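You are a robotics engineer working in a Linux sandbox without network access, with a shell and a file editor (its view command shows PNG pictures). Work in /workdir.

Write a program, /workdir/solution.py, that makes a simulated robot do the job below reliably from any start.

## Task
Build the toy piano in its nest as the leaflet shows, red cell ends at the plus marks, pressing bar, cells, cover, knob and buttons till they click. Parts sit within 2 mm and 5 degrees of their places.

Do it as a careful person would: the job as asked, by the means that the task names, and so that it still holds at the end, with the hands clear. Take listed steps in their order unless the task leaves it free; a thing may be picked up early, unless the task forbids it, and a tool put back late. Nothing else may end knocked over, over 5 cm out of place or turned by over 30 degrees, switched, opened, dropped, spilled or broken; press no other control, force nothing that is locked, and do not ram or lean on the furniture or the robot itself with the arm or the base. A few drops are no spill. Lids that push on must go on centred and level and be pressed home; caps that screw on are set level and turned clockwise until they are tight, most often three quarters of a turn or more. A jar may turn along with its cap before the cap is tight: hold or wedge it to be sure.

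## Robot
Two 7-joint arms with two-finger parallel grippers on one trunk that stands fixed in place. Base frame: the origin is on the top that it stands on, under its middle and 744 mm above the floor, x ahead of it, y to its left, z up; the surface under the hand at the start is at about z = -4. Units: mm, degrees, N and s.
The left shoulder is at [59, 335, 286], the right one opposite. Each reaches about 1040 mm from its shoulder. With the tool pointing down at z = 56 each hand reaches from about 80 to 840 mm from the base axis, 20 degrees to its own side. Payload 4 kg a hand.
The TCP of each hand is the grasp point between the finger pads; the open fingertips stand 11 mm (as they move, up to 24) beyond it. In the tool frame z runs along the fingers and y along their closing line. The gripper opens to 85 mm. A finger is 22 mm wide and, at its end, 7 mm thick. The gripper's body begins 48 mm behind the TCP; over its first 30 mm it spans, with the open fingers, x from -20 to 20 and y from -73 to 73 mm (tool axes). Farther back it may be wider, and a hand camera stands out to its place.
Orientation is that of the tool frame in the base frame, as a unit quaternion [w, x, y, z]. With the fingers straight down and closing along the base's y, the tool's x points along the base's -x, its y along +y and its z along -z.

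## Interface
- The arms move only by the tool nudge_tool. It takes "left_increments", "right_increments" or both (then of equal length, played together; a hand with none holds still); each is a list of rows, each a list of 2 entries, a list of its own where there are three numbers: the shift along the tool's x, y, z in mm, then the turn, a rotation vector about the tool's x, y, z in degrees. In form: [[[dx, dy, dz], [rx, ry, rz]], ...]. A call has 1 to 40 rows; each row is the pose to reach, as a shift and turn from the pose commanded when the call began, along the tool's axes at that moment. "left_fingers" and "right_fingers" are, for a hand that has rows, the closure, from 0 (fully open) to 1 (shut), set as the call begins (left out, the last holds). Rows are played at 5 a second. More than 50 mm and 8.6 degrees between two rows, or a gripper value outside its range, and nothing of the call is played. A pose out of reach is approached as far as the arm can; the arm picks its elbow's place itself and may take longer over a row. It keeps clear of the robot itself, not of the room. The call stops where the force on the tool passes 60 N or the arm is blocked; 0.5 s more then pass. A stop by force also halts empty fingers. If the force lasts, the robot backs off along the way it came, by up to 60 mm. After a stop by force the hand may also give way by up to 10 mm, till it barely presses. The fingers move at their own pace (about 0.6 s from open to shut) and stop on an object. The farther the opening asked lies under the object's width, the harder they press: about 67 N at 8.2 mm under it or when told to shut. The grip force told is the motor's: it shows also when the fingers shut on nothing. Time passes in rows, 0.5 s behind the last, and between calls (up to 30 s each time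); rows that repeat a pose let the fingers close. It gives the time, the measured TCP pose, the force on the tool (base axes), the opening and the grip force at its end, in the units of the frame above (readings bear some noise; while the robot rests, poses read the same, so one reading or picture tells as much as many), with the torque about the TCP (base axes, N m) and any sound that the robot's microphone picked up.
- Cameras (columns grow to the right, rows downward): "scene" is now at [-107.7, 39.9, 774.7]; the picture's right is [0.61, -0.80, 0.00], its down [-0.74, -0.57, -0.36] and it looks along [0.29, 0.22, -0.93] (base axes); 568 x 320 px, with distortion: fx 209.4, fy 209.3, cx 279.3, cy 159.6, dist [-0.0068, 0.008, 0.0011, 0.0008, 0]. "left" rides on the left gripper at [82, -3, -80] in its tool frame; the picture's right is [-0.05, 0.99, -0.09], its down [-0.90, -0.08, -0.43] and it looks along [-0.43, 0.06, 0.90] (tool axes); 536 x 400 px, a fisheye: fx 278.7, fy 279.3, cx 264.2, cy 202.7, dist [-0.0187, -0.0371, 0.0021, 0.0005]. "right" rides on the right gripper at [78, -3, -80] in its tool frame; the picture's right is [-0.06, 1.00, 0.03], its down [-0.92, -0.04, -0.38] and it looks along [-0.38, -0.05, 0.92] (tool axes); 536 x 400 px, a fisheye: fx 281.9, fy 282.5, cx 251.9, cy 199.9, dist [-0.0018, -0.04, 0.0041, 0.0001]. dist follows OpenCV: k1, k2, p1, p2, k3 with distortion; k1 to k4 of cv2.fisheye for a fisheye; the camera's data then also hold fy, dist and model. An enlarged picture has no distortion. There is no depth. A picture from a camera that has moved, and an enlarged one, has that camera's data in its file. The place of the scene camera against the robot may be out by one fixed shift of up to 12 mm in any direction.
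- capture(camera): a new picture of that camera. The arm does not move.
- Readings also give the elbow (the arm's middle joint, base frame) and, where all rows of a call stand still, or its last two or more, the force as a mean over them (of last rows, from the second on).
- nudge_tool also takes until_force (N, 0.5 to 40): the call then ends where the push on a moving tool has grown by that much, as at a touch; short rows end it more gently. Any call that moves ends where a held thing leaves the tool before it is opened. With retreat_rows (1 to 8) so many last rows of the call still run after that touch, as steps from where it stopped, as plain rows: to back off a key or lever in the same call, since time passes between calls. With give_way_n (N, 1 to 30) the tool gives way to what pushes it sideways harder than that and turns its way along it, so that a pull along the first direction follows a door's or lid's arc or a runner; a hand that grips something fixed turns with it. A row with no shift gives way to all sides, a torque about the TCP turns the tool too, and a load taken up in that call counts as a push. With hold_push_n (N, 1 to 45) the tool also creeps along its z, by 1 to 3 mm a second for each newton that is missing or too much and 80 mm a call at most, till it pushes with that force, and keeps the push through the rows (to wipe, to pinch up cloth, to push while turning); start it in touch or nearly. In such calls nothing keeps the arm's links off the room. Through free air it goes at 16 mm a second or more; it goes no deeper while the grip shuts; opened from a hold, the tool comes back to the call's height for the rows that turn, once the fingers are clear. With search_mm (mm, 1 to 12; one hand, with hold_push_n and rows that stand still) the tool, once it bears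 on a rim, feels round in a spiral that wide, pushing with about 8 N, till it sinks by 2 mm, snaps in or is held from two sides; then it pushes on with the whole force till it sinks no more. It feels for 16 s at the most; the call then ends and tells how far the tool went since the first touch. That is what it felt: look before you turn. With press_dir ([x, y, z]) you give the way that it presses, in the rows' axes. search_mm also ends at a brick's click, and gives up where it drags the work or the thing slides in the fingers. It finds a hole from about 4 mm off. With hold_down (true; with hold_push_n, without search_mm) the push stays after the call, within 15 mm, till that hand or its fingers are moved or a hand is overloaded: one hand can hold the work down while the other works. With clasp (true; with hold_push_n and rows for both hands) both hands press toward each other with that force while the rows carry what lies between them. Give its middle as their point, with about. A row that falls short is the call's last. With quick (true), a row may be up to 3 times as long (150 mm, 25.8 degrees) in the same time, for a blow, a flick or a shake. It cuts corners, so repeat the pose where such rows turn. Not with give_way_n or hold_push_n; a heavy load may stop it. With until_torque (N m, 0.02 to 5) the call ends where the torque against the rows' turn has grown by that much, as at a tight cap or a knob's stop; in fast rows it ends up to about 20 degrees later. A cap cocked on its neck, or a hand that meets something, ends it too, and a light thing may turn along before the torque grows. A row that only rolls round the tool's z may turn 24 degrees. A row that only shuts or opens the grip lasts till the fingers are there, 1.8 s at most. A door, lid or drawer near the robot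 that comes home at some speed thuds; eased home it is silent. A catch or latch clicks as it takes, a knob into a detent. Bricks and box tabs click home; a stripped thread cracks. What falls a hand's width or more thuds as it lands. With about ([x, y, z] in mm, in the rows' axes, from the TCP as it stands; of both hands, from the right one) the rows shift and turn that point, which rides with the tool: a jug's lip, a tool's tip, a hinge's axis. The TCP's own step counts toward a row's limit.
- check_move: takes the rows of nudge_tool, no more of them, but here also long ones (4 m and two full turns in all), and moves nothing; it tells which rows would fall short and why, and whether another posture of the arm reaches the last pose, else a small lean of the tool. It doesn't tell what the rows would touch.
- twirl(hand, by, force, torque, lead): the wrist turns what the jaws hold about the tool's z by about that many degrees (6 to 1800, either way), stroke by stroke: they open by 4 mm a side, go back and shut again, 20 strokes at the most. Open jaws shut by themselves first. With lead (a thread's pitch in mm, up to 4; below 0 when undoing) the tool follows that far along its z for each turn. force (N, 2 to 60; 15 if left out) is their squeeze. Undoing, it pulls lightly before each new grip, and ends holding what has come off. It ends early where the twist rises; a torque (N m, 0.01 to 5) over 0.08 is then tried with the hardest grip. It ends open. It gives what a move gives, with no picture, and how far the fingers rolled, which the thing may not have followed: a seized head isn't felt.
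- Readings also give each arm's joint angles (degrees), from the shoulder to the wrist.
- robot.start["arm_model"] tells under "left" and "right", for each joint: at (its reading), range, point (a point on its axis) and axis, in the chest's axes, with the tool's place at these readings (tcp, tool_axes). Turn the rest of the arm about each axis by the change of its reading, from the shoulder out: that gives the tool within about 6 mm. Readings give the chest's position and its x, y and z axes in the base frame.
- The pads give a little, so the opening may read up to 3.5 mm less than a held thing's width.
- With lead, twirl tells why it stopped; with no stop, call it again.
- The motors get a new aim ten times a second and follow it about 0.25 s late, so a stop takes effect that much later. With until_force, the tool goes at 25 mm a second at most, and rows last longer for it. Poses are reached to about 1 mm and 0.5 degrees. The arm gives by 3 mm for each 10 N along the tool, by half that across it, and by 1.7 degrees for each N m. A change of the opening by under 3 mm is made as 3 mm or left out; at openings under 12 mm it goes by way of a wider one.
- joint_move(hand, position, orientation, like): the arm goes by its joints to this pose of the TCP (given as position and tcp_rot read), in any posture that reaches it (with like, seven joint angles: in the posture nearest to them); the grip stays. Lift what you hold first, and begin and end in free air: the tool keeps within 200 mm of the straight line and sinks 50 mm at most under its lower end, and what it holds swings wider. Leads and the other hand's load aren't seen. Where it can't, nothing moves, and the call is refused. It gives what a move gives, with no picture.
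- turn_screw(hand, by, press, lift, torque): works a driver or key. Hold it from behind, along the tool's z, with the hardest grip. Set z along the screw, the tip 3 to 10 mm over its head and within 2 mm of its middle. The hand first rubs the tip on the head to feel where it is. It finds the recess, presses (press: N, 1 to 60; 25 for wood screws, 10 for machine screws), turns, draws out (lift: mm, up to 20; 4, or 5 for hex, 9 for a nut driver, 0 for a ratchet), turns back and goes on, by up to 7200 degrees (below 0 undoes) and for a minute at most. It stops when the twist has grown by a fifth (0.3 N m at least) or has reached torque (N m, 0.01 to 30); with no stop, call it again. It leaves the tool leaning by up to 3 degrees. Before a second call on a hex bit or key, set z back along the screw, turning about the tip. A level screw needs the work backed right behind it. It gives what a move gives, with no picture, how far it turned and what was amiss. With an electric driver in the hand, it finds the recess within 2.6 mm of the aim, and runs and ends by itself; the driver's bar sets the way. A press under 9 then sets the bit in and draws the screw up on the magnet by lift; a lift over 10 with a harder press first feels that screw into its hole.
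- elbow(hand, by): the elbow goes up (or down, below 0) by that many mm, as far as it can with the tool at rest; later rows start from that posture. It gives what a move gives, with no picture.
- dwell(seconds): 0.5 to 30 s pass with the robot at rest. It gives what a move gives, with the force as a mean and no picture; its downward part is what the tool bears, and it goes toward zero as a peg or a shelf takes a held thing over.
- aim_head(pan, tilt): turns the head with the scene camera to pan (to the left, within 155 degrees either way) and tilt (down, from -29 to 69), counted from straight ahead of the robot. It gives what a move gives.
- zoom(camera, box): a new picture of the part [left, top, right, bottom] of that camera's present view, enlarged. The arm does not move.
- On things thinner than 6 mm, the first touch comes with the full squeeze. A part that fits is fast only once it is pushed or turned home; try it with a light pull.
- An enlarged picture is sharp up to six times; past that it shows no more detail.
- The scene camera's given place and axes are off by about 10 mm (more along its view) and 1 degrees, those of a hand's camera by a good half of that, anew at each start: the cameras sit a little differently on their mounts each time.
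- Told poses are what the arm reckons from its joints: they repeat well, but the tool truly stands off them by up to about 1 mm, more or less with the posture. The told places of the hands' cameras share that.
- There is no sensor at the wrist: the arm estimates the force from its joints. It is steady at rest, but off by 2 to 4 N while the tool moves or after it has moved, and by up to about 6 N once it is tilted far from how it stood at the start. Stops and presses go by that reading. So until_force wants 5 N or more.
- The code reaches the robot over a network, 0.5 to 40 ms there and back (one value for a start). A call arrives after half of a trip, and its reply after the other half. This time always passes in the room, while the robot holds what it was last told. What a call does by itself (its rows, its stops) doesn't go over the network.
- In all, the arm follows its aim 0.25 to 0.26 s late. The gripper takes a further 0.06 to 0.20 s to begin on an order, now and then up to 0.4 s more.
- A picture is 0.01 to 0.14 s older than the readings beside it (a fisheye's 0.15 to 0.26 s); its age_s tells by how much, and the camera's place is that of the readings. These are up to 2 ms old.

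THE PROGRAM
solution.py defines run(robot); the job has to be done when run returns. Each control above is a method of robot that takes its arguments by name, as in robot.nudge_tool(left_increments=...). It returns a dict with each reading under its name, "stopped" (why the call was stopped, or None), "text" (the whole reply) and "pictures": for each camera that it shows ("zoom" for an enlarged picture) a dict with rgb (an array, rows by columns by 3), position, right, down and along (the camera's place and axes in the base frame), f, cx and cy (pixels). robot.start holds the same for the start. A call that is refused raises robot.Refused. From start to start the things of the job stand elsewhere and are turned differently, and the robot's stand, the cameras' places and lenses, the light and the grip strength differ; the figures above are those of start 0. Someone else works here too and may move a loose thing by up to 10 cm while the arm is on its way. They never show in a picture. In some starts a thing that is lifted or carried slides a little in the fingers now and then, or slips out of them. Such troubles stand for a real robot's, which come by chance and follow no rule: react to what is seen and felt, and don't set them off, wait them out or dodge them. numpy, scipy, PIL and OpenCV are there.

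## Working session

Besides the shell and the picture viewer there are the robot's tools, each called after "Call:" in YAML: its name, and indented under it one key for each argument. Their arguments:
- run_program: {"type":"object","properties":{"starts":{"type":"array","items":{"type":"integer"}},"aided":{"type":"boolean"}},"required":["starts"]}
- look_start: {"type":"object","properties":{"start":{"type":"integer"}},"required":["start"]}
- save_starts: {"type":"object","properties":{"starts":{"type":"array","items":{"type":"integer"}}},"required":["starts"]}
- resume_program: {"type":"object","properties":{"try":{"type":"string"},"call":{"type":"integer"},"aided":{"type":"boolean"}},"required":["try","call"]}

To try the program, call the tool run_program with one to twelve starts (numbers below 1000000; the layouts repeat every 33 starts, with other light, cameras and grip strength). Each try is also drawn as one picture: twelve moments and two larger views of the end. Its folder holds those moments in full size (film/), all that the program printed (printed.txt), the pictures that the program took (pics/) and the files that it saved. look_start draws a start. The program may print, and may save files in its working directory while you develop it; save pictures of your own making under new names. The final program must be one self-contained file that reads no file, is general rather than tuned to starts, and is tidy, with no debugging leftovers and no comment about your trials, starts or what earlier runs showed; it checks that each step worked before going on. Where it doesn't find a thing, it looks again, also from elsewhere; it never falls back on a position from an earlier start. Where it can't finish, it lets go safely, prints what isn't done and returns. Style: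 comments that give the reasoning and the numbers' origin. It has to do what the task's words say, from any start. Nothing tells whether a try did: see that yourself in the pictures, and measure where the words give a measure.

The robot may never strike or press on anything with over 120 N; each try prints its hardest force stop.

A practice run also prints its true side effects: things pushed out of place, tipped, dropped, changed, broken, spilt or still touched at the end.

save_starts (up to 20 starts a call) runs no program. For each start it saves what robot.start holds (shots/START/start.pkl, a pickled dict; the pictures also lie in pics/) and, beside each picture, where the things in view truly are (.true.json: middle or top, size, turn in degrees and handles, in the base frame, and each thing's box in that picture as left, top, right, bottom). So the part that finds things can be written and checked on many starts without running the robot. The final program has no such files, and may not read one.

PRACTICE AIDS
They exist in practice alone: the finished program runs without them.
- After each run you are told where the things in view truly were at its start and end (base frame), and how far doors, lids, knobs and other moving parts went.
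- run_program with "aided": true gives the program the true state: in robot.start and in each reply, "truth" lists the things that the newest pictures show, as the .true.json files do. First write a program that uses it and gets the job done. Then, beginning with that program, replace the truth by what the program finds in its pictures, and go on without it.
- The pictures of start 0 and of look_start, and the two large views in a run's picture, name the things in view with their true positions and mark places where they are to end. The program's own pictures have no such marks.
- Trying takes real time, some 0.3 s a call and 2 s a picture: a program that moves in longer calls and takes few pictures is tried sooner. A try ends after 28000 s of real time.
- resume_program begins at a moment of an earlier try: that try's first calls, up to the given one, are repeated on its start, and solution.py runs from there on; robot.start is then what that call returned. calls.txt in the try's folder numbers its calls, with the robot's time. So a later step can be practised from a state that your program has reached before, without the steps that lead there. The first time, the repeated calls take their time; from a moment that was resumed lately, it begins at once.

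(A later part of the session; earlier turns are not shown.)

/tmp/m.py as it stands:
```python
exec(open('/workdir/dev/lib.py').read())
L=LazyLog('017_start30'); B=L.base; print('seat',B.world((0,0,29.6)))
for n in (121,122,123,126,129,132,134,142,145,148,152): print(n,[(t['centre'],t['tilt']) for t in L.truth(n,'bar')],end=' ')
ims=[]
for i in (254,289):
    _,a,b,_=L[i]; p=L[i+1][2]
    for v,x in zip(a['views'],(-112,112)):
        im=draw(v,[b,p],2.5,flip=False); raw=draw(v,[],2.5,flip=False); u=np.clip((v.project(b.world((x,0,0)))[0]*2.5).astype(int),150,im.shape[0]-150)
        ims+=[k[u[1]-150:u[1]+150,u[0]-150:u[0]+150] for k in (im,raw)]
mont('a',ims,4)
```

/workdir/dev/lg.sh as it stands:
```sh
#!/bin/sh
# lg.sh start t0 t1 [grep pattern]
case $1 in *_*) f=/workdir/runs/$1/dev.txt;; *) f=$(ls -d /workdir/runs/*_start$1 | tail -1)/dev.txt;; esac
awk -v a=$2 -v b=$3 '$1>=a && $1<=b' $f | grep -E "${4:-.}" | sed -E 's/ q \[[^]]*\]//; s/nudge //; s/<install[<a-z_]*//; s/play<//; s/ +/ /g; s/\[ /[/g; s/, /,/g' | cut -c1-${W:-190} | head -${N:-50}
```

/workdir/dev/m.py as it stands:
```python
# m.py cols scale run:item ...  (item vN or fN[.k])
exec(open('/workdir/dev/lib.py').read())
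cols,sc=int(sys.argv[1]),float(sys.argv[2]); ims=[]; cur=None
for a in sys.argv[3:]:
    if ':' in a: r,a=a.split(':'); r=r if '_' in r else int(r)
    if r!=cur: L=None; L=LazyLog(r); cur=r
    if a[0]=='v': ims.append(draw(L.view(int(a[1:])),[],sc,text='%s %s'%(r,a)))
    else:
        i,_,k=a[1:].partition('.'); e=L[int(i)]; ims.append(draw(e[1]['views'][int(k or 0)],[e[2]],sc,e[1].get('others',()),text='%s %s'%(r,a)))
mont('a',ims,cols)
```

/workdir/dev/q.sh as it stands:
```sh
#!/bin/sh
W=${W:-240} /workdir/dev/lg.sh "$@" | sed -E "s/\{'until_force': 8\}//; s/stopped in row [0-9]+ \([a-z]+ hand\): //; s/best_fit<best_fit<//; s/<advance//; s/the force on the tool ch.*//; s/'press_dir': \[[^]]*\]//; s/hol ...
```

```bash
cd /workdir && cat src/k_search.py && dev/m.py 3 0.7 155:v37 155:v36 155:v35 149:v43 149:v42 149:v41 2>&1 | tail -3; ls -la v/a.png
```

```text
# ---------------------------------------------------------------------------
# Keeping track of what lies where on the table.
# ---------------------------------------------------------------------------
class Table:
    def __init__(self, arms, base, parts):
        self.arms, self.room, self.base, self.parts = arms, arms[0].room, base, parts
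        # The bench ends about 620 mm to the left of the base and 370 before it; the wall is 420 behind it.
        grid = np.array(list(itertools.product(span(600, 40), span(360, 40) + 30, [-FLOOR_HEIGHT])))
        points = apply(base.pose, grid)
        self.points = points[[self.room.clearance(np.append(p, 0)[None]) > -20 for p in points]]
        self.unseen = np.ones(len(self.points))
        self.sightings = {part.looks: [] for part in parts}     # the best first
        self.refuted = {part.looks: [] for part in parts}       # those that a closer look did not bear out
        self.key_hues = []
        # Where both arms reach, from x = 0 to 800 and y = -550 to 550 in cells of 2 mm: whether it looked bare.
        self.bare = np.zeros((400, 550), bool)

    @cached_property
    def lookouts(self):
        """Poses high above the table, each with the points that its camera sees steeply, past the fingers."""
        found = []
        for arm, bearing, radius, spin, tilt in itertools.product(
                self.arms, range(-90, 91, 18), (260, 380, 500, 620), (0, 80, -80, 155, -155), (0, 20)):
            T = arm.charted([bearing, radius, self.room.table + 270, 0, 0, spin]) @ turn(Y * tilt)
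            if arm.posture(T) and arm.clearance(T, WIDE) > 30:
                camera = T @ arm.mount
                q = apply(inv(camera), self.points)
                ray = unit(self.points - camera[:3, 3])
                found.append((arm, T, (np.abs(q[:, :2]).max(1) < 0.68 * q[:, 2]) & (ray[:, 2] < -0.75)
                              & (ray @ T[:3, 0] > -0.6 * ray @ T[:3, 2])))
        return found

    def survey(self, weights):
        """Takes the picture that shows most of the weighted, unseen points for the least travel, if there is one."""
        wanted = weights * self.unseen
        arm, T, seen = max(self.lookouts, key=lambda c: c[2] @ wanted / (c[0].effort(c[1]) + 30 + 15 * c[0].parked))
        if seen @ wanted < 0.5:
            return False
        self.lookouts = [c for c in self.lookouts if c[1] is not T]
        with suppress(Setback):
            arm.travel(T, WIDE)
            view = arm.look(apply(arm.pose @ arm.mount, around(Z, 0.78)))
            self.unseen[seen] = 0
            self.note(view, view.on_level(view.centre - (0, 60), self.room.table), 300)
        return True

    def note(self, view, middle, reach):
        """Looks in the view for bare table, and for the parts that have not yet been seen clearly."""
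        x, y = np.indices(self.bare.shape)
        uv = view.project(np.dstack([2 * x, 2 * y - 550, 0 * x + self.room.table]))[0]
        shown = view.shows(uv) & (sample(cv2.erode(np.uint8(view.open), np.ones((15, 15))), uv) > 0)
        self.bare[shown] = sample(cv2.dilate(np.uint8(view.steps | (view.chroma() > 0.5)), np.ones((5, 5))), uv)[shown] == 0
        waiting = [part for part in self.parts if not part.seated]
        for looks, part in {part.looks: part for part in waiting[::-1]}.items():
            known = self.sightings[looks]
            if sum(body.score > 0.7 and self.could_be(part, body) for body in known) < sum(other.looks == looks for other in waiting):
                found = spot(view, part, self.room.table, self.base.scale, middle, reach)
                found = [body for body in found if self.loose(part, body)]
                self.key_hues += [body.hue for body in found if part.kind is KEY and body.score > 0.6]
                known += found
                known.sort(key=lambda body: -body.score)
                known[:] = [body for i, body in enumerate(known) if all(apart(body, other) > 11 for other in known[:i])]
        for part in waiting:
            self.tune(part)

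    @property
    def hue_shift(self):
        """The hues of all keys are shifted alike, by up to half of the step from red to orange."""
        shifts = span(15, 1)
        misses = np.abs(wrap(np.subtract.outer(np.subtract.outer(self.key_hues, shifts), list(HUES.values())))).min(2)
        return shifts[np.argmin(np.sum(np.minimum(misses, 12) ** 2, axis=0) + shifts ** 2 / 4)]

    def tune(self, part):
        """Sets the hues in which a key is sought; for one that may have fallen on the base, short of the base's."""
        if part.kind is KEY:
            part.hue = HUES[part.colour] + self.hue_shift
            step = wrap(self.base.hue - part.hue)
            if part.astray and 8 < abs(step) < 34:
                part.hue += step / 2 - np.copysign(17, step)

    def could_be(self, part, body):
        """Whether a key's hue is nearer to that part's than to any other key's."""
        return body.hue is None or part.colour == min(HUES, key=lambda name: abs(wrap(body.hue - self.hue_shift - HUES[name])))

    def look_about(self, arm, body):
        """A thing that was moved lies within 100 mm; all else may have changed as well."""
        self.unseen[:] = 1
        self.note(arm.look(around(body.middle, 110 + body.size / 2)), body.middle, 130)

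    def loose(self, part, body):
        """Whether it is neither printed on a leaflet nor built in; the ends of two cells in line look like one more."""
        seated = [Body(part.kind.shape, shift(self.base.world(other.seat[:3, 3])) @ turn(rotvec(self.base.pose)))
                  for other in self.parts if other.seated and other.looks == part.looks]
        return (self.room.clearance(np.append(body.middle, 0)[None]) > -12
                and not any(covers(other, body, 8) and abs(other.pose[:3, 0] @ body.pose[:3, 0]) > 0.97 for other in seated))

    def forget(self, body):
        """Drops the sightings of anything at the body's place: look-alikes go with the thing itself."""
        for known in self.sightings.values():
            known[:] = [other for other in known if not covers(body, other)]

    def credit(self, part, body):
        """A sighting's score; less where a closer look found nothing, where another part fits better, or far from a fall."""
        rivals = [other for looks, known in self.sightings.items() for other in known
                  if looks[0] != part.kind.name and other.score > body.score]
        doubts = (sum(covers(other, body) for other in rivals) + 2 * (not self.could_be(part, body))
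                  + sum(covers(other, body, 14) for other in self.refuted[part.looks]))
        return body.score * 0.6 ** doubts / (1 + part.astray * apart(body, part.body or self.base) / 400)

    def next_sighting(self, part):
        """The likeliest place of the part. If none is known, looks around its last place first, then everywhere."""
        known, credit = self.sightings[part.looks], partial(self.credit, part)
        for _ in range(3):
            for reach in (130, 300, np.inf):
                near = np.linalg.norm(self.points - (part.body or self.base).middle, axis=1) < reach
                while max(map(credit, known), default=0) < 0.33 and self.survey(near):
                    pass
            if known:
                return known.pop(int(np.argmax([credit(body) for body in known])))
            self.unseen[:] = 1
            part.astray = True
        raise Lost(f"the {part.name} is nowhere to be seen")

    def neighbours(self, body):
        return [other for known in self.sightings.values() for other in known
                if other.score > 0.6 and 14 < apart(body, other) < 160]

    def free_spots(self, part, attitude):
        """Poses on bare table, with room for the fingers, for the part lying so; the handiest for both arms first."""
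        shape = part.kind.laid
        corners = apply(attitude, shape.corners() * self.base.scale)
        lo, hi = corners.min(0), corners.max(0)
        resting = shift(-(lo[0] + hi[0]) / 2, -(lo[1] + hi[1]) / 2, -lo[2]) @ attitude
        if part.kind.long and part.home is not None:
            yield from (part.home @ turn(Z * yaw) @ resting for yaw in (0, 180))
        spots = [shift(x, y, self.room.table) for x in range(160, 660, 25) for y in range(-400, 401, 25)]
        spots.sort(key=lambda T: max(abs(np.linalg.norm((T[:3, 3] - arm.shoulder)[:2]) - 440) for arm in self.arms))
        margin = 20 if max(hi - lo) < 110 else 10
        patch = np.array(list(itertools.product(*(span((b - a) / 2 + margin, 2) for a, b in zip(lo[:2], hi)), [0])))
        # The cover's top is as plain as the table.
        taken = [self.base] + [body for known in self.sightings.values() for body in known if body.score > 0.5]
        for T, yaw in itertools.product(spots, range(0, 360, 30)):
            x, y, _ = apply(T @ turn(Z * yaw), patch).T
            pose = T @ turn(Z * yaw) @ resting
            if (self.bare[np.int32(x / 2), np.int32(y / 2 + 275)].all()
                    and not any(covers(body, Body(shape, pose)) for body in taken)):
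                yield pose


def covers(body, other, margin=5):
    """Whether the other one's middle lies on the body, seen from above."""
    lo, hi = body.shape.corners()[[0, -1], :2]
    return bool(np.all(np.abs(body.local(other.middle)[:2] - (lo + hi) / 2) < (hi - lo) / 2 + margin))


bash: line 511: dev/m.py: Permission denied
-rw-r--r-- 1 agent agent 2347963 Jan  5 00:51 v/a.png
```

```bash
cd /workdir && cat src/i_find.py
```

```text
# ---------------------------------------------------------------------------
# Spotting the parts in a picture of the table.
# ---------------------------------------------------------------------------
def colouring(kind, hue):
    """The kind's colours (a hue, "dark", "grey" or "light"), each with the solids that have it."""
    solids = kind.shape.solids()
    if kind is CELL:
        red, black = Shape(), Shape()
        red.drum((7.9, 0, 0), 7.13, 16.1, axis=0)
        black.drum((-25.2, 0, 0), 7.13, 33.1, axis=0)
        return [(HUES["red"], red.solids()), ("dark", black.solids())]
    if kind is SPEAKER:
        # Its glossy top shows anything from black to light grey.
        return [("grey", solids)]
    return [({BOARD: 152, STRIP: "dark", BAR: "dark", COVER: "light"}.get(kind, hue), solids)]


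def outlines(view, kind, hue, table, scale, middle, reach):
    """Places within reach of the middle where that kind's silhouette fits the colours of the view."""
    level = table + kind.rest
    size = np.ptp(kind.shape.corners(), axis=0)
    if kind is SPEAKER:
        rings = Plan(view, level + size[2], middle, reach + size[0], 1).rings(size[0] / 2 * scale, 6)
        return [Body(kind.shape, shift(*place, level), scale, score ** 2) for place, score in rings]
    plan = Plan(view, level + 4, middle, reach + size.max() / 2, 2 if size.max() > 80 else 1.2)
    colours = colouring(kind, hue)
    extent = np.array(plan.valid.shape[::-1]) * plan.cell
    regions = [(plan.origin + extent / 2, extent.max() / 2, 8)]
    if not isinstance(colours[0][0], str):
        # Only around patches of its colour, unless one is so large (the base, the nest) that it may be joined to that.
        patches = (plan.lay(view.tint(colours[0][0])) > 0.5) & plan.valid
        _, _, stats, middles = cv2.connectedComponentsWithStats(patches.astype(np.uint8))
        share = stats[1:, cv2.CC_STAT_AREA] * plan.cell ** 2 / (size[0] * size[1])
        regions = [(*regions[0][:2], 3)] * int(kind is KEY and any(share > 1.5)) + [
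            (plan.origin + place * plan.cell, min(0.7 * size.max(), 75), 1) for place in middles[1:][(share > 0.15) & (share < 3)]]
    if not regions:
        return []
    layers = [(plan.sources(view.darkness() * (1 if colour == "dark" else -1), 0.06) if isinstance(colour, str)
               else plan.sources(view.tint(colour), 0.08), solids) for colour, solids in colours]
    # From one turn to the next, the far end moves by about 4 mm.
    yaws = [0] if kind.repeat == ROUND else np.arange(0, 180 if kind is COVER else kind.repeat, 500 / size.max())
    found = [body for place, leeway, count in regions
             for body in match_outline(plan, layers, Body(kind.shape, shift(*place, level), scale), leeway, yaws, count)]
    return found + [replace(body, pose=body.pose @ flat(0, 2, 0, 180)) for body in found if kind is COVER]


def purity(view, kind, hue, body):
    """From 0 to 1, how far the body's silhouette has the kind's colours and a band around it has not."""
    px = view.f / view.project(body.middle)[1]
    result = 1.0
    for colour, solids in colouring(kind, hue):
        mask = view.silhouette([body.world(corners) for corners in solids])
        depth, distance = (cv2.distanceTransform(m, cv2.DIST_L2, 3) / px for m in (mask, 1 - mask))
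        inside, band = (depth > 2) & view.open, (distance > 2.5) & (distance < 5) & view.open
        if inside.sum() < 8 or band.sum() < 8:
            return 0.0
        if colour == "grey":
            result *= np.mean(view.chroma()[inside] < 0.5)
        elif isinstance(colour, str):
            shade = view.darkness() * (1 if colour == "dark" else -1)
            coloured = view.chroma() > 0.5
            unlike = (shade < np.percentile(shade[inside], 30) - 0.1) | coloured
            # Rubber or a glossy cell may be of much the same grey as the table.
            result *= max(unlike[band].mean(), 0.6 * (colour == "dark")) * (1 - coloured[inside].mean())
        else:
            tint = view.tint(colour)
            result *= tint[inside].mean() * max(0.0, 1 - 2 * tint[band].mean())
    return float(result)


def hue_of(view, body, part):
    """The mean hue of those of a key's pixels that have about the part's. Overexposed, orange turns yellow."""
    if part.kind is KEY:
        weights = view.silhouette([body.world(corners) for corners in body.shape.solids()]) * view.tint(part.hue)
        weights = weights * np.where(view.smooth.max(2) < 245, 1, 0.02)
        return part.hue + np.sum(weights * wrap(view.hsv[..., 0] - part.hue)) / (weights.sum() + 1)
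    return None


def freedom(kind, across, up, angle):
    """Doubts for a fit, without the turn that a round part does not show."""
    return across, across, up, angle * (kind is not CELL), angle, angle * (kind.repeat != ROUND), 0


def best_fit(kind, body, views, doubt, others=(), **options):
    """Like fit; for the plain bar, slid to where its ends are; for the limp strip, with the bend that suits it best."""
    if kind is BAR:
        rough = fit(body, views, doubt, others, **options)
        # Its sides match anywhere along it, so only its ends and holes count here.
        ends = [fit(Body(body.shape.crosswise(0.05), rough.pose @ shift(X * x), rough.scale), views,
                    (0.7, 0.3, 0, 0, 0, 0, 0), others, widths=(0.5, 0.3, 0.2)) for x in span(10, 1)]
        best = max(ends, key=lambda end: (end.score - 0.4) * end.count - 0.5 * gap(end.pose, body.pose)[0])
        return fit(replace(rough, pose=best.pose), views, doubt, others, widths=(0.5, 0.3, 0.2))
    if kind is not STRIP:
        return fit(body, views, doubt, others, **options)
    fits = {}
    for curls in (range(-30, 16, 5), None):
        best = max(fits, key=lambda curl: fits[curl].score, default=0)
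        for curl in curls or (best - 2, best - 1, best + 1, best + 2):
            fits[curl] = fit(replace(body, shape=strip_shape(curl)), views, doubt, others, **options)
    return max(fits.values(), key=lambda found: found.score)


def second_opinion(kind, body, start, spread, views, doubt, others=()):
    """A poor fit may have caught on the wrong edges; a wider search from the start replaces it if that is clearly better."""
    if body.score > 0.85:
        return body
    other = best_fit(kind, shaken(start, views, spread), views, doubt, others, widths=(0.8, 0.5, 0.3, 0.2))
    return other if other.score > body.score + 0.04 else body


def pinned_down(kind, body, view):
    """The body fitted to one view, from a place good to 3 mm across the line of sight.

    Its height stays, and its scale takes up the error in that.
    """
    swing = 0 if kind.repeat == ROUND else min(np.degrees(6 / kind.size), 9)
    lean = min(600 / kind.size, 10)
    doubt, widths = (5, 5, 0, lean * (kind is not CELL), lean, swing, 0.03), (1.2, 0.8, 0.5, 0.3, 0.2)
    found = [fit(centred(body), [view], doubt, widths=widths,
                 search=(span(3, 1), span(3, 1), 0, 0, 0, np.unique(swing * span(1, 0.25)), 0))]
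    if kind.long:
        slid = fit(replace(found[0], shape=body.shape.crosswise(0.85)), [view], (30, 0, 0, 0, 0, 0, 0.03), widths=(0.8, 0.5),
                   search=(span(35, 0.5), 0, 0, 0, 0, 0, span(0.03, 0.005)))
        found = [fit(centred(rough), [view], doubt, widths=widths[1:])
                 for rough in (replace(slid, shape=body.shape), between_ends(body, view))]
    found = [replace(body, score=body.score * marks_found(kind, body, [view], (0.5, 0.5, 0, 0, 0, 0, 0))) for body in found]
    return max(found, key=lambda body: body.score)


def between_ends(body, view):
    """The long body with each end sought by itself: the shadow beside it can mislead by its whole width."""
    edges, half = visible_edges(body, view), body.shape.rows[:, 0].max()
    x = edges.points[:, 0] / half
    slopes = np.stack([view.project(body.world(edges.points + axis))[0] - edges.uv for axis in (X, Y)], axis=-1)
    grid = np.dstack(np.meshgrid(span(36, 0.75), span(21, 0.75)))
    ends = []
    for chosen in (x < -0.85, x > 0.85):
        end = replace(edges, uv=edges.uv[chosen], normal=edges.normal[chosen], mm_per_px=edges.mm_per_px[chosen])
        scores = closeness(end, slopes[chosen] @ grid.reshape(-1, 2).T, 0.8).sum(0).reshape(grid.shape[:2])
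        ends.append([grid[row, column] for (column, row), _ in peaks_of(np.float32(scores), 25, 4)])
    pairs = np.array([(a, b) for a, b in itertools.product(*ends)])
    moves = pairs.mean(1).T + x[:, None, None] * (pairs[:, 1] - pairs[:, 0]).T / 2
    scores = (1 + 3 * (np.abs(x) > 0.85)) @ closeness(edges, slopes @ moves, 0.8) * (np.ptp(pairs[..., 0], axis=1) < 0.08 * half)
    a, b = (body.world((side * half + dx, dy, 0)) for side, (dx, dy) in zip((-1, 1), pairs[np.argmax(scores)]))
    return replace(body, pose=flat(*(a + b) / 2, np.degrees(np.arctan2(*(b - a)[1::-1]))), scale=np.linalg.norm(b - a) / 2 / half)


def marks_found(kind, body, views, doubt, others=()):
    """Any long shadow has two straight sides; the ends, holes, pads and domes of both halves tell a long part."""
    result = 1.0
    if kind.long:
        marks = body.shape.crosswise(0.05)
        for half in (marks.only(marks.rows[:, 0] < 0), marks.only(marks.rows[:, 0] > 0)):
            shown = max(np.mean(view.sees(body.world(half.rows[:, :3]))) for view in views)
            found = fit(replace(body, shape=half), views, doubt, others, widths=(doubt[0], 0.4, 0.2))
            result *= shown * found.score + (1 - shown) * 0.55
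    return result


def spot(view, part, table, scale, middle, reach, hints=()):
    """The things in the view that look like that part; true ones score 0.4 or more."""
    found, kind = [], part.kind
    for rough in outlines(view, kind, part.hue, table + 12 * part.astray, scale, middle, reach) + list(hints):
        if rough.score > 0.25 and view.sees(rough.middle[None])[0]:
            body = pinned_down(kind, rough, view)
            if part.astray and body.score < 0.55:
                # A part that has fallen may lie on any face, so its colour and rough outline have to do.
                body = replace(rough, score=0.45 + 0.2 * body.score)
            likeness = min(rough.score / 0.65, 1) * purity(view, kind, part.hue, body)
            score = body.score * likeness ** (0.5 if kind.long or part.astray else 1)
            if score > 0.2:
                found.append(replace(body, score=score, scale=scale, hue=hue_of(view, body, part)))
    return found


def attitudes(kind):
    """Turns from standing upright to the ways in which a fallen part may lie."""
    if kind.repeat == ROUND:
        return [np.eye(4), DOWN] + [turn(Z * yaw) @ turn(X * tilt) for yaw in range(0, 360, 30) for tilt in (40, 90, 140)]
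    # A cell looks the same all round, and the bar the same from below.
    rolls = {CELL: [0], COVER: [0], BAR: range(-60, 120, 30)}.get(kind, range(0, 360, 30))
    return [turn((Y if kind is KEY else X) * roll) for roll in rolls]


def fallen(views, part, guess, piano):
    """The part, lying anyhow within some 40 mm of the guess, from views from several sides."""
    kind = part.kind
    level = guess.pose[2, 3] - kind.rest
    roughs = [(rough.score * (0.1 + purity(view, kind, part.hue, rough)), rough, view) for view in views
              for rough in outlines(view, kind, part.hue, level, guess.scale, guess.middle, 30) if apart(rough, guess) < 70]
    roughs = sorted(roughs, key=lambda rough: -rough[0])[:4] + [(0, guess, views[0])]
    swing = min(1000 / kind.size, 15)
    spread = np.array([4 + 10 * kind.long, 4, 10, 10, 15 if kind is KEY else swing, swing / 2])

    def sought(body, view, heading, share):
        """The least sure direction is the line of sight."""
        axes = shift(body.middle) @ toward(view.eye - body.middle) @ turn(Z * heading)
        return shaken(replace(body, pivot=inv(body.pose) @ axes, shape=kind.laid), views, spread * share)

    def refined(bodies, refit):
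        return [refit(centred(body), views, freedom(kind, 2, 2, 8), [piano]) for body in bodies]

    def merit(body):
        """A wrong face may match as well as the right one, but with fewer edges."""
        colour = np.mean([purity(view, kind, part.hue, body) for view in views])
        return (body.score - 0.45) * np.sqrt(body.count) * min(colour + 0.05, 0.4)

    found = [sought(turned(rough, attitude), view, yaw_of(rough.pose), 1)
             for (_, rough, view), attitude in itertools.product(roughs, attitudes(kind))]
    found.sort(key=lambda body: -body.score)
    found = sorted(refined([guess] + found[:35], fit), key=merit, reverse=True)[:6]
    # A pose that suits one view may still be off along that view's line of sight.
    found += refined([sought(body, view, yaw_of(body.pose), 0.5) for body in found[:3] for view in views], fit)
    found = refined(sorted(found, key=merit, reverse=True)[:8], partial(best_fit, kind))
    body, marks = max(((body, marks_found(kind, body, views, (1.5, 1.5, 3, 5, 3, 1, 0), [piano])) for body in found),
                      key=lambda pair: merit(pair[0]) * pair[1])
    if kind is CELL:
        body.pose = body.pose @ turn(X * -np.degrees(np.arctan2(body.pose[2, 1], body.pose[2, 2])))
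    if kind is BAR and body.pose[:3, 2] @ guess.pose[:3, 2] < -0.5:
        body = turned(body, DOWN)
    colour = max(purity(view, kind, part.hue, body) for view in views)
    # A pose that is mostly hidden has few edges to miss.
    shown = body.count / sum(len(visible_edges(body, view).index) + 1 for view in views)
    return replace(body, score=body.score * marks * min(colour / 0.3, 1) * min(shown / 0.5, 1), hue=hue_of(views[0], body, part))
```

```bash
cd /workdir && cat dev/m.py; python3 dev/m.py 3 0.8 155:v37 155:v36 155:v35 149:v43 149:v42 149:v41 2>&1 | tail -3; W=200 dev/q.sh 032_start149 345 400 | tail -22
```

```text
# m.py cols scale run:item ...  (item vN or fN[.k])
exec(open('/workdir/dev/lib.py').read())
cols,sc=int(sys.argv[1]),float(sys.argv[2]); ims=[]; cur=None
for a in sys.argv[3:]:
    if ':' in a: r,a=a.split(':'); r=r if '_' in r else int(r)
    if r!=cur: L=None; L=LazyLog(r); cur=r
    if a[0]=='v': ims.append(draw(L.view(int(a[1:])),[],sc,text='%s %s'%(r,a)))
    else:
        i,_,k=a[1:].partition('.'); e=L[int(i)]; ims.append(draw(e[1]['views'][int(k or 0)],[e[2]],sc,e[1].get('others',()),text='%s %s'%(r,a)))
mont('a',ims,cols)
 362.4 c156 l release<let_go 4 p [247.7,-191.1,154.1] F [0.1,1.4,-1.6] o 27.2 0.0 
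 362.4 TRY ck156 dome strip astray
 367.3 c157 l fly<travel<look_from 19 p [371.3,-156.2,143.3] F [0.9,-0.9,1.0] o 85.1 0.0 
 367.3 view 41 left look_from<examine
 370.6 c159 l fly<travel<look_from 13 p [253.5,-199.2,197.6] F [0.3,0.2,-0.8] o 85.1 0.0 
 370.6 view 42 left look_from<examine
 372.8 c161 l fly<travel<look_from 8 p [296.5,-183.4,190.9] F [-0.9,-0.5,0.4] o 85.1 0.1 
 372.8 view 43 left look_from<examine
 372.8 fit#98 refined<fallen<fallen [43,42,41] sc 0.96 n 1927 d [-0.01 0.09 0.71] [0.93 -0.04 0. ] curl [-1]
 372.8 fit#99 refined<fallen<fallen [43,42,41] sc 0.96 n 1927 d [-0.01 0.08 0.7 ] [0.82 -0.03 0. ] curl [-1]
 372.8 fit#100 refined<fallen<fallen [43,42,41] sc 0.96 n 1926 d [0.01 -0.08 0.7 ] [-0.8 0.03 0. ] curl [-1]
 372.8 fit#101 refined<fallen<fallen [43,42,41] sc 0.96 n 1927 d [-0.01 0.08 0.7 ] [0.81 -0.03 0. ] curl [-1]
 372.8 fit#102 refined<fallen<fallen [43,42,41] sc 0.96 n 1927 d [-0.01 0.08 0.7 ] [0.8 -0.03 0. ] curl [-1]
 372.8 fit#103 refined<fallen<fallen [43,42,41] sc 0.96 n 1926 d [0.01 -0.09 0.71] [-0.91 0.04 0. ] curl [-1]
 372.8 fit#104 refined<fallen<fallen [43,42,41] sc 0.96 n 1927 d [-0.01 0.08 0.7 ] [0.81 -0.02 0. ] curl [-1]
 372.8 fit#105 refined<fallen<fallen [43,42,41] sc 0.96 n 1927 d [-0.01 0.08 0.71] [0.82 -0.03 0. ] curl [-1]
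 372.8 FALLEN #106 dome strip [43,42,41] sc 0.89 n 1926 [247.9 -190.94 12.32] up [-0. 0. 1.] cpu 16 [([248.0,-192.0,15.0],0)]
 372.8 spot 43 dome strip 0.46[246 -192] 0.32[246 -182] 0.27[256 -240] 0.30[236 -142]
 372.8 DONE The piano is built.
 395.4 c163 l fly<park<build 21 p [427.0,480.6,265.4] F [0.6,1.5,-1.0] o 85.1 0.1 
 400.0 c164 l fly<park<build 20 p [141.3,782.6,311.0] F [-0.9,0.7,-1.3] o 85.1 0.2 
 400.0 END cpu 86 views 44
```

View /workdir/v/a.png

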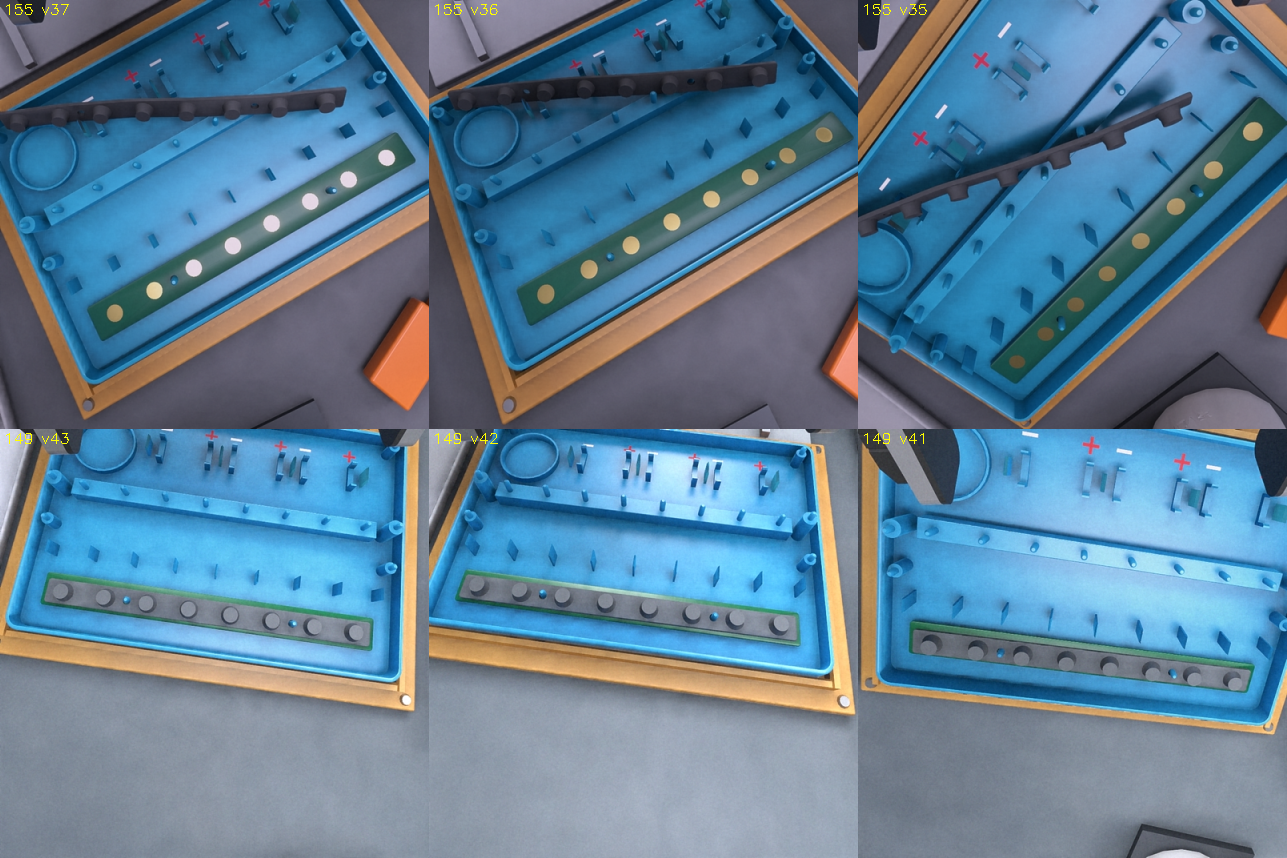

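```bash
cd /workdir && W=200 dev/q.sh 032_start155 263 266 | tail -8; W=200 dev/q.sh 032_start155 490 494 | tail -8;  python3 dev/m.py 3 0.8 155:f86.0 f86.1 f86.2 f132.0 f132.1 f132.2 2>&1 | tail -3; cat dev/t14.py dev/mkfs.py
```

```text
 264.8 fit#85 refined<fallen<fallen [37,36,35] sc 0.60 n 1874 d [0.13 0.45 -0.27] [-0.89 0.38 0.13] curl [-2]
 264.8 fit#86 refined<fallen<fallen [37,36,35] sc 0.59 n 1882 d [0.12 0.46 -0.19] [-0.63 0.36 0.2 ] curl [-2]
 264.8 FALLEN #87 dome strip [37,36,35] sc 0.26 n 1876 [312.53 288.4 27.1 ] up [-0.07 -0.88 0.47] cpu 18 [([311.0,288.0,28.0],61)]
 264.8 view 38 right look_about<settle<examine
 264.8 spot 38 cell 1 0.38[379 130]
 264.8 spot 38 dome strip 0.42[313 288] 0.29[311 288] 0.29[285 222] 0.28[385 292] 0.27[259 436] 0.24[287 224]
 264.8 SETBACK dome strip: it is not where it was thought to be
 264.8 TRY ck122 dome strip astray
 492.4 fit#128 refined<fallen<fallen [65,64,63] sc 0.73 n 766 d [-0.22 -0.8 -0.02] [-0.43 -0.03 0.67] curl [0]
 492.4 fit#129 refined<fallen<fallen [65,64,63] sc 0.51 n 1601 d [0. 1.52 0.14] [1.66 -0.02 -0.02] curl [0]
 492.4 fit#130 refined<fallen<fallen [65,64,63] sc 0.62 n 1052 d [0.19 -0.03 0.04] [-0.02 -0.01 -0.01] curl [0]
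 492.4 fit#131 refined<fallen<fallen [65,64,63] sc 0.54 n 1592 d [-0.44 0.29 0.03] [0.33 -0. 0.03] curl [0]
 492.4 fit#132 refined<fallen<fallen [65,64,63] sc 0.54 n 1603 d [0.22 0.22 0. ] [0.08 -0. 0.2 ] curl [0]
 492.4 FALLEN #133 dome strip [65,64,63] sc 0.28 n 697 [386.55 283.48 -6.92] up [-0.01 0.99 -0.11] cpu 14 []
 492.4 spot 65 dome strip 0.26[319 301] 0.28[391 293] 0.22[343 351] 0.24[311 287] 0.23[347 369] 0.25[395 229]
 492.4 PLAN dome strip [386.55 283.48 -6.92] tilt 96 right Pinch [0. 0. 4.4] 8.8 90 20 317 
# t14.py pattern k n [-v]: evaluates fallen() on dev/fs
exec(open('/workdir/dev/lib.py').read())
import re
KINDS={k.name:k for k in (BOARD,STRIP,KEY,BAR,SPEAKER,CELL,COVER,BUTTON,KNOB)}
def load(f):
    e,name,t=pickle.load(open(f,'rb')); L=object.__new__(LazyLog); L.memo={}; return L.un(e),name,t
def err(b,t):
    if t is None: return 99,99
    p=b.world(np.vstack(b.shape.solids())); dt=abs(tilt_of(b.pose)-t['tilt'])
    if 'bar' in t['name']: dt=min(dt,abs(180-tilt_of(b.pose)-t['tilt']))
    return min(np.linalg.norm((p.min(0)+p.max(0))/2-t['centre']),np.linalg.norm(b.middle-t['centre'])), 0 if 'cell' in t['name'] else dt
if __name__=='__main__':
  for f in sorted(glob.glob('/workdir/dev/fs/*.pkl'))[int(sys.argv[2])::int(sys.argv[3])]:
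    (_,a,old,_),name,t=load(f)
    if not re.search(sys.argv[1],name+' '+f): continue
    p=Part(name,KINDS[a['kind']],None,hue=a['hue'],astray=True); t0=time.time()
    new=fallen(a['views'],p,a['guess'],a['others'][0])
    print(os.path.basename(f)[:-4].replace('start',''),name.split()[-1],'old %.2f %.0f %.0f'%(old.score,*err(old,t)),'new %.2f %.0f %.0f'%(new.score,*err(new,t)),'%.0f'%(time.time()-t0),flush=True)
# collects FALLEN events with truth into dev/fs
exec(open('/workdir/dev/lib.py').read())
import re
for r in sys.argv[1:]:
  for d in sorted(glob.glob('/workdir/runs/'+r+'*')):
    ev=[];cnt={}
    for l in open(d+'/dev.txt'):
        if (m:=re.search(r'FALLEN #(\d+) (.*?) \[.* cpu \d+ (\[.*\])',l)):
            t=eval(m[3]); k=(m[2],str([np.round(np.array(c)/6).tolist() for c,_ in t])); cnt[k]=cnt.get(k,0)+1
            if cnt[k]<=2: ev.append((int(m[1]),m[2]))
    if not ev: continue
    L=LazyLog(os.path.basename(d))
    for i,name in ev:
        e=L.raw[i]; tr=[t for v in e[1]['views'] for t in L.ev(v['n'])[2] or []]
        words=name.split(); tr=[t for t in tr if t['name'].split()[-1]==words[-1 if words[0]!='cell' else 0] and (words[-1] not in('key','button') or t['name'].split()[0]==words[0])]
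        g=L.un(e[1]['guess']); tr=sorted(tr,key=lambda t:np.linalg.norm((t['centre']-g.middle)[:2]))
        t=tr[0] if tr and np.linalg.norm((tr[0]['centre']-g.middle)[:2])<60 else None
        pickle.dump((e,name,t),open('/workdir/dev/fs/%s_%d.pkl'%(os.path.basename(d),i),'wb'))
    del L
```

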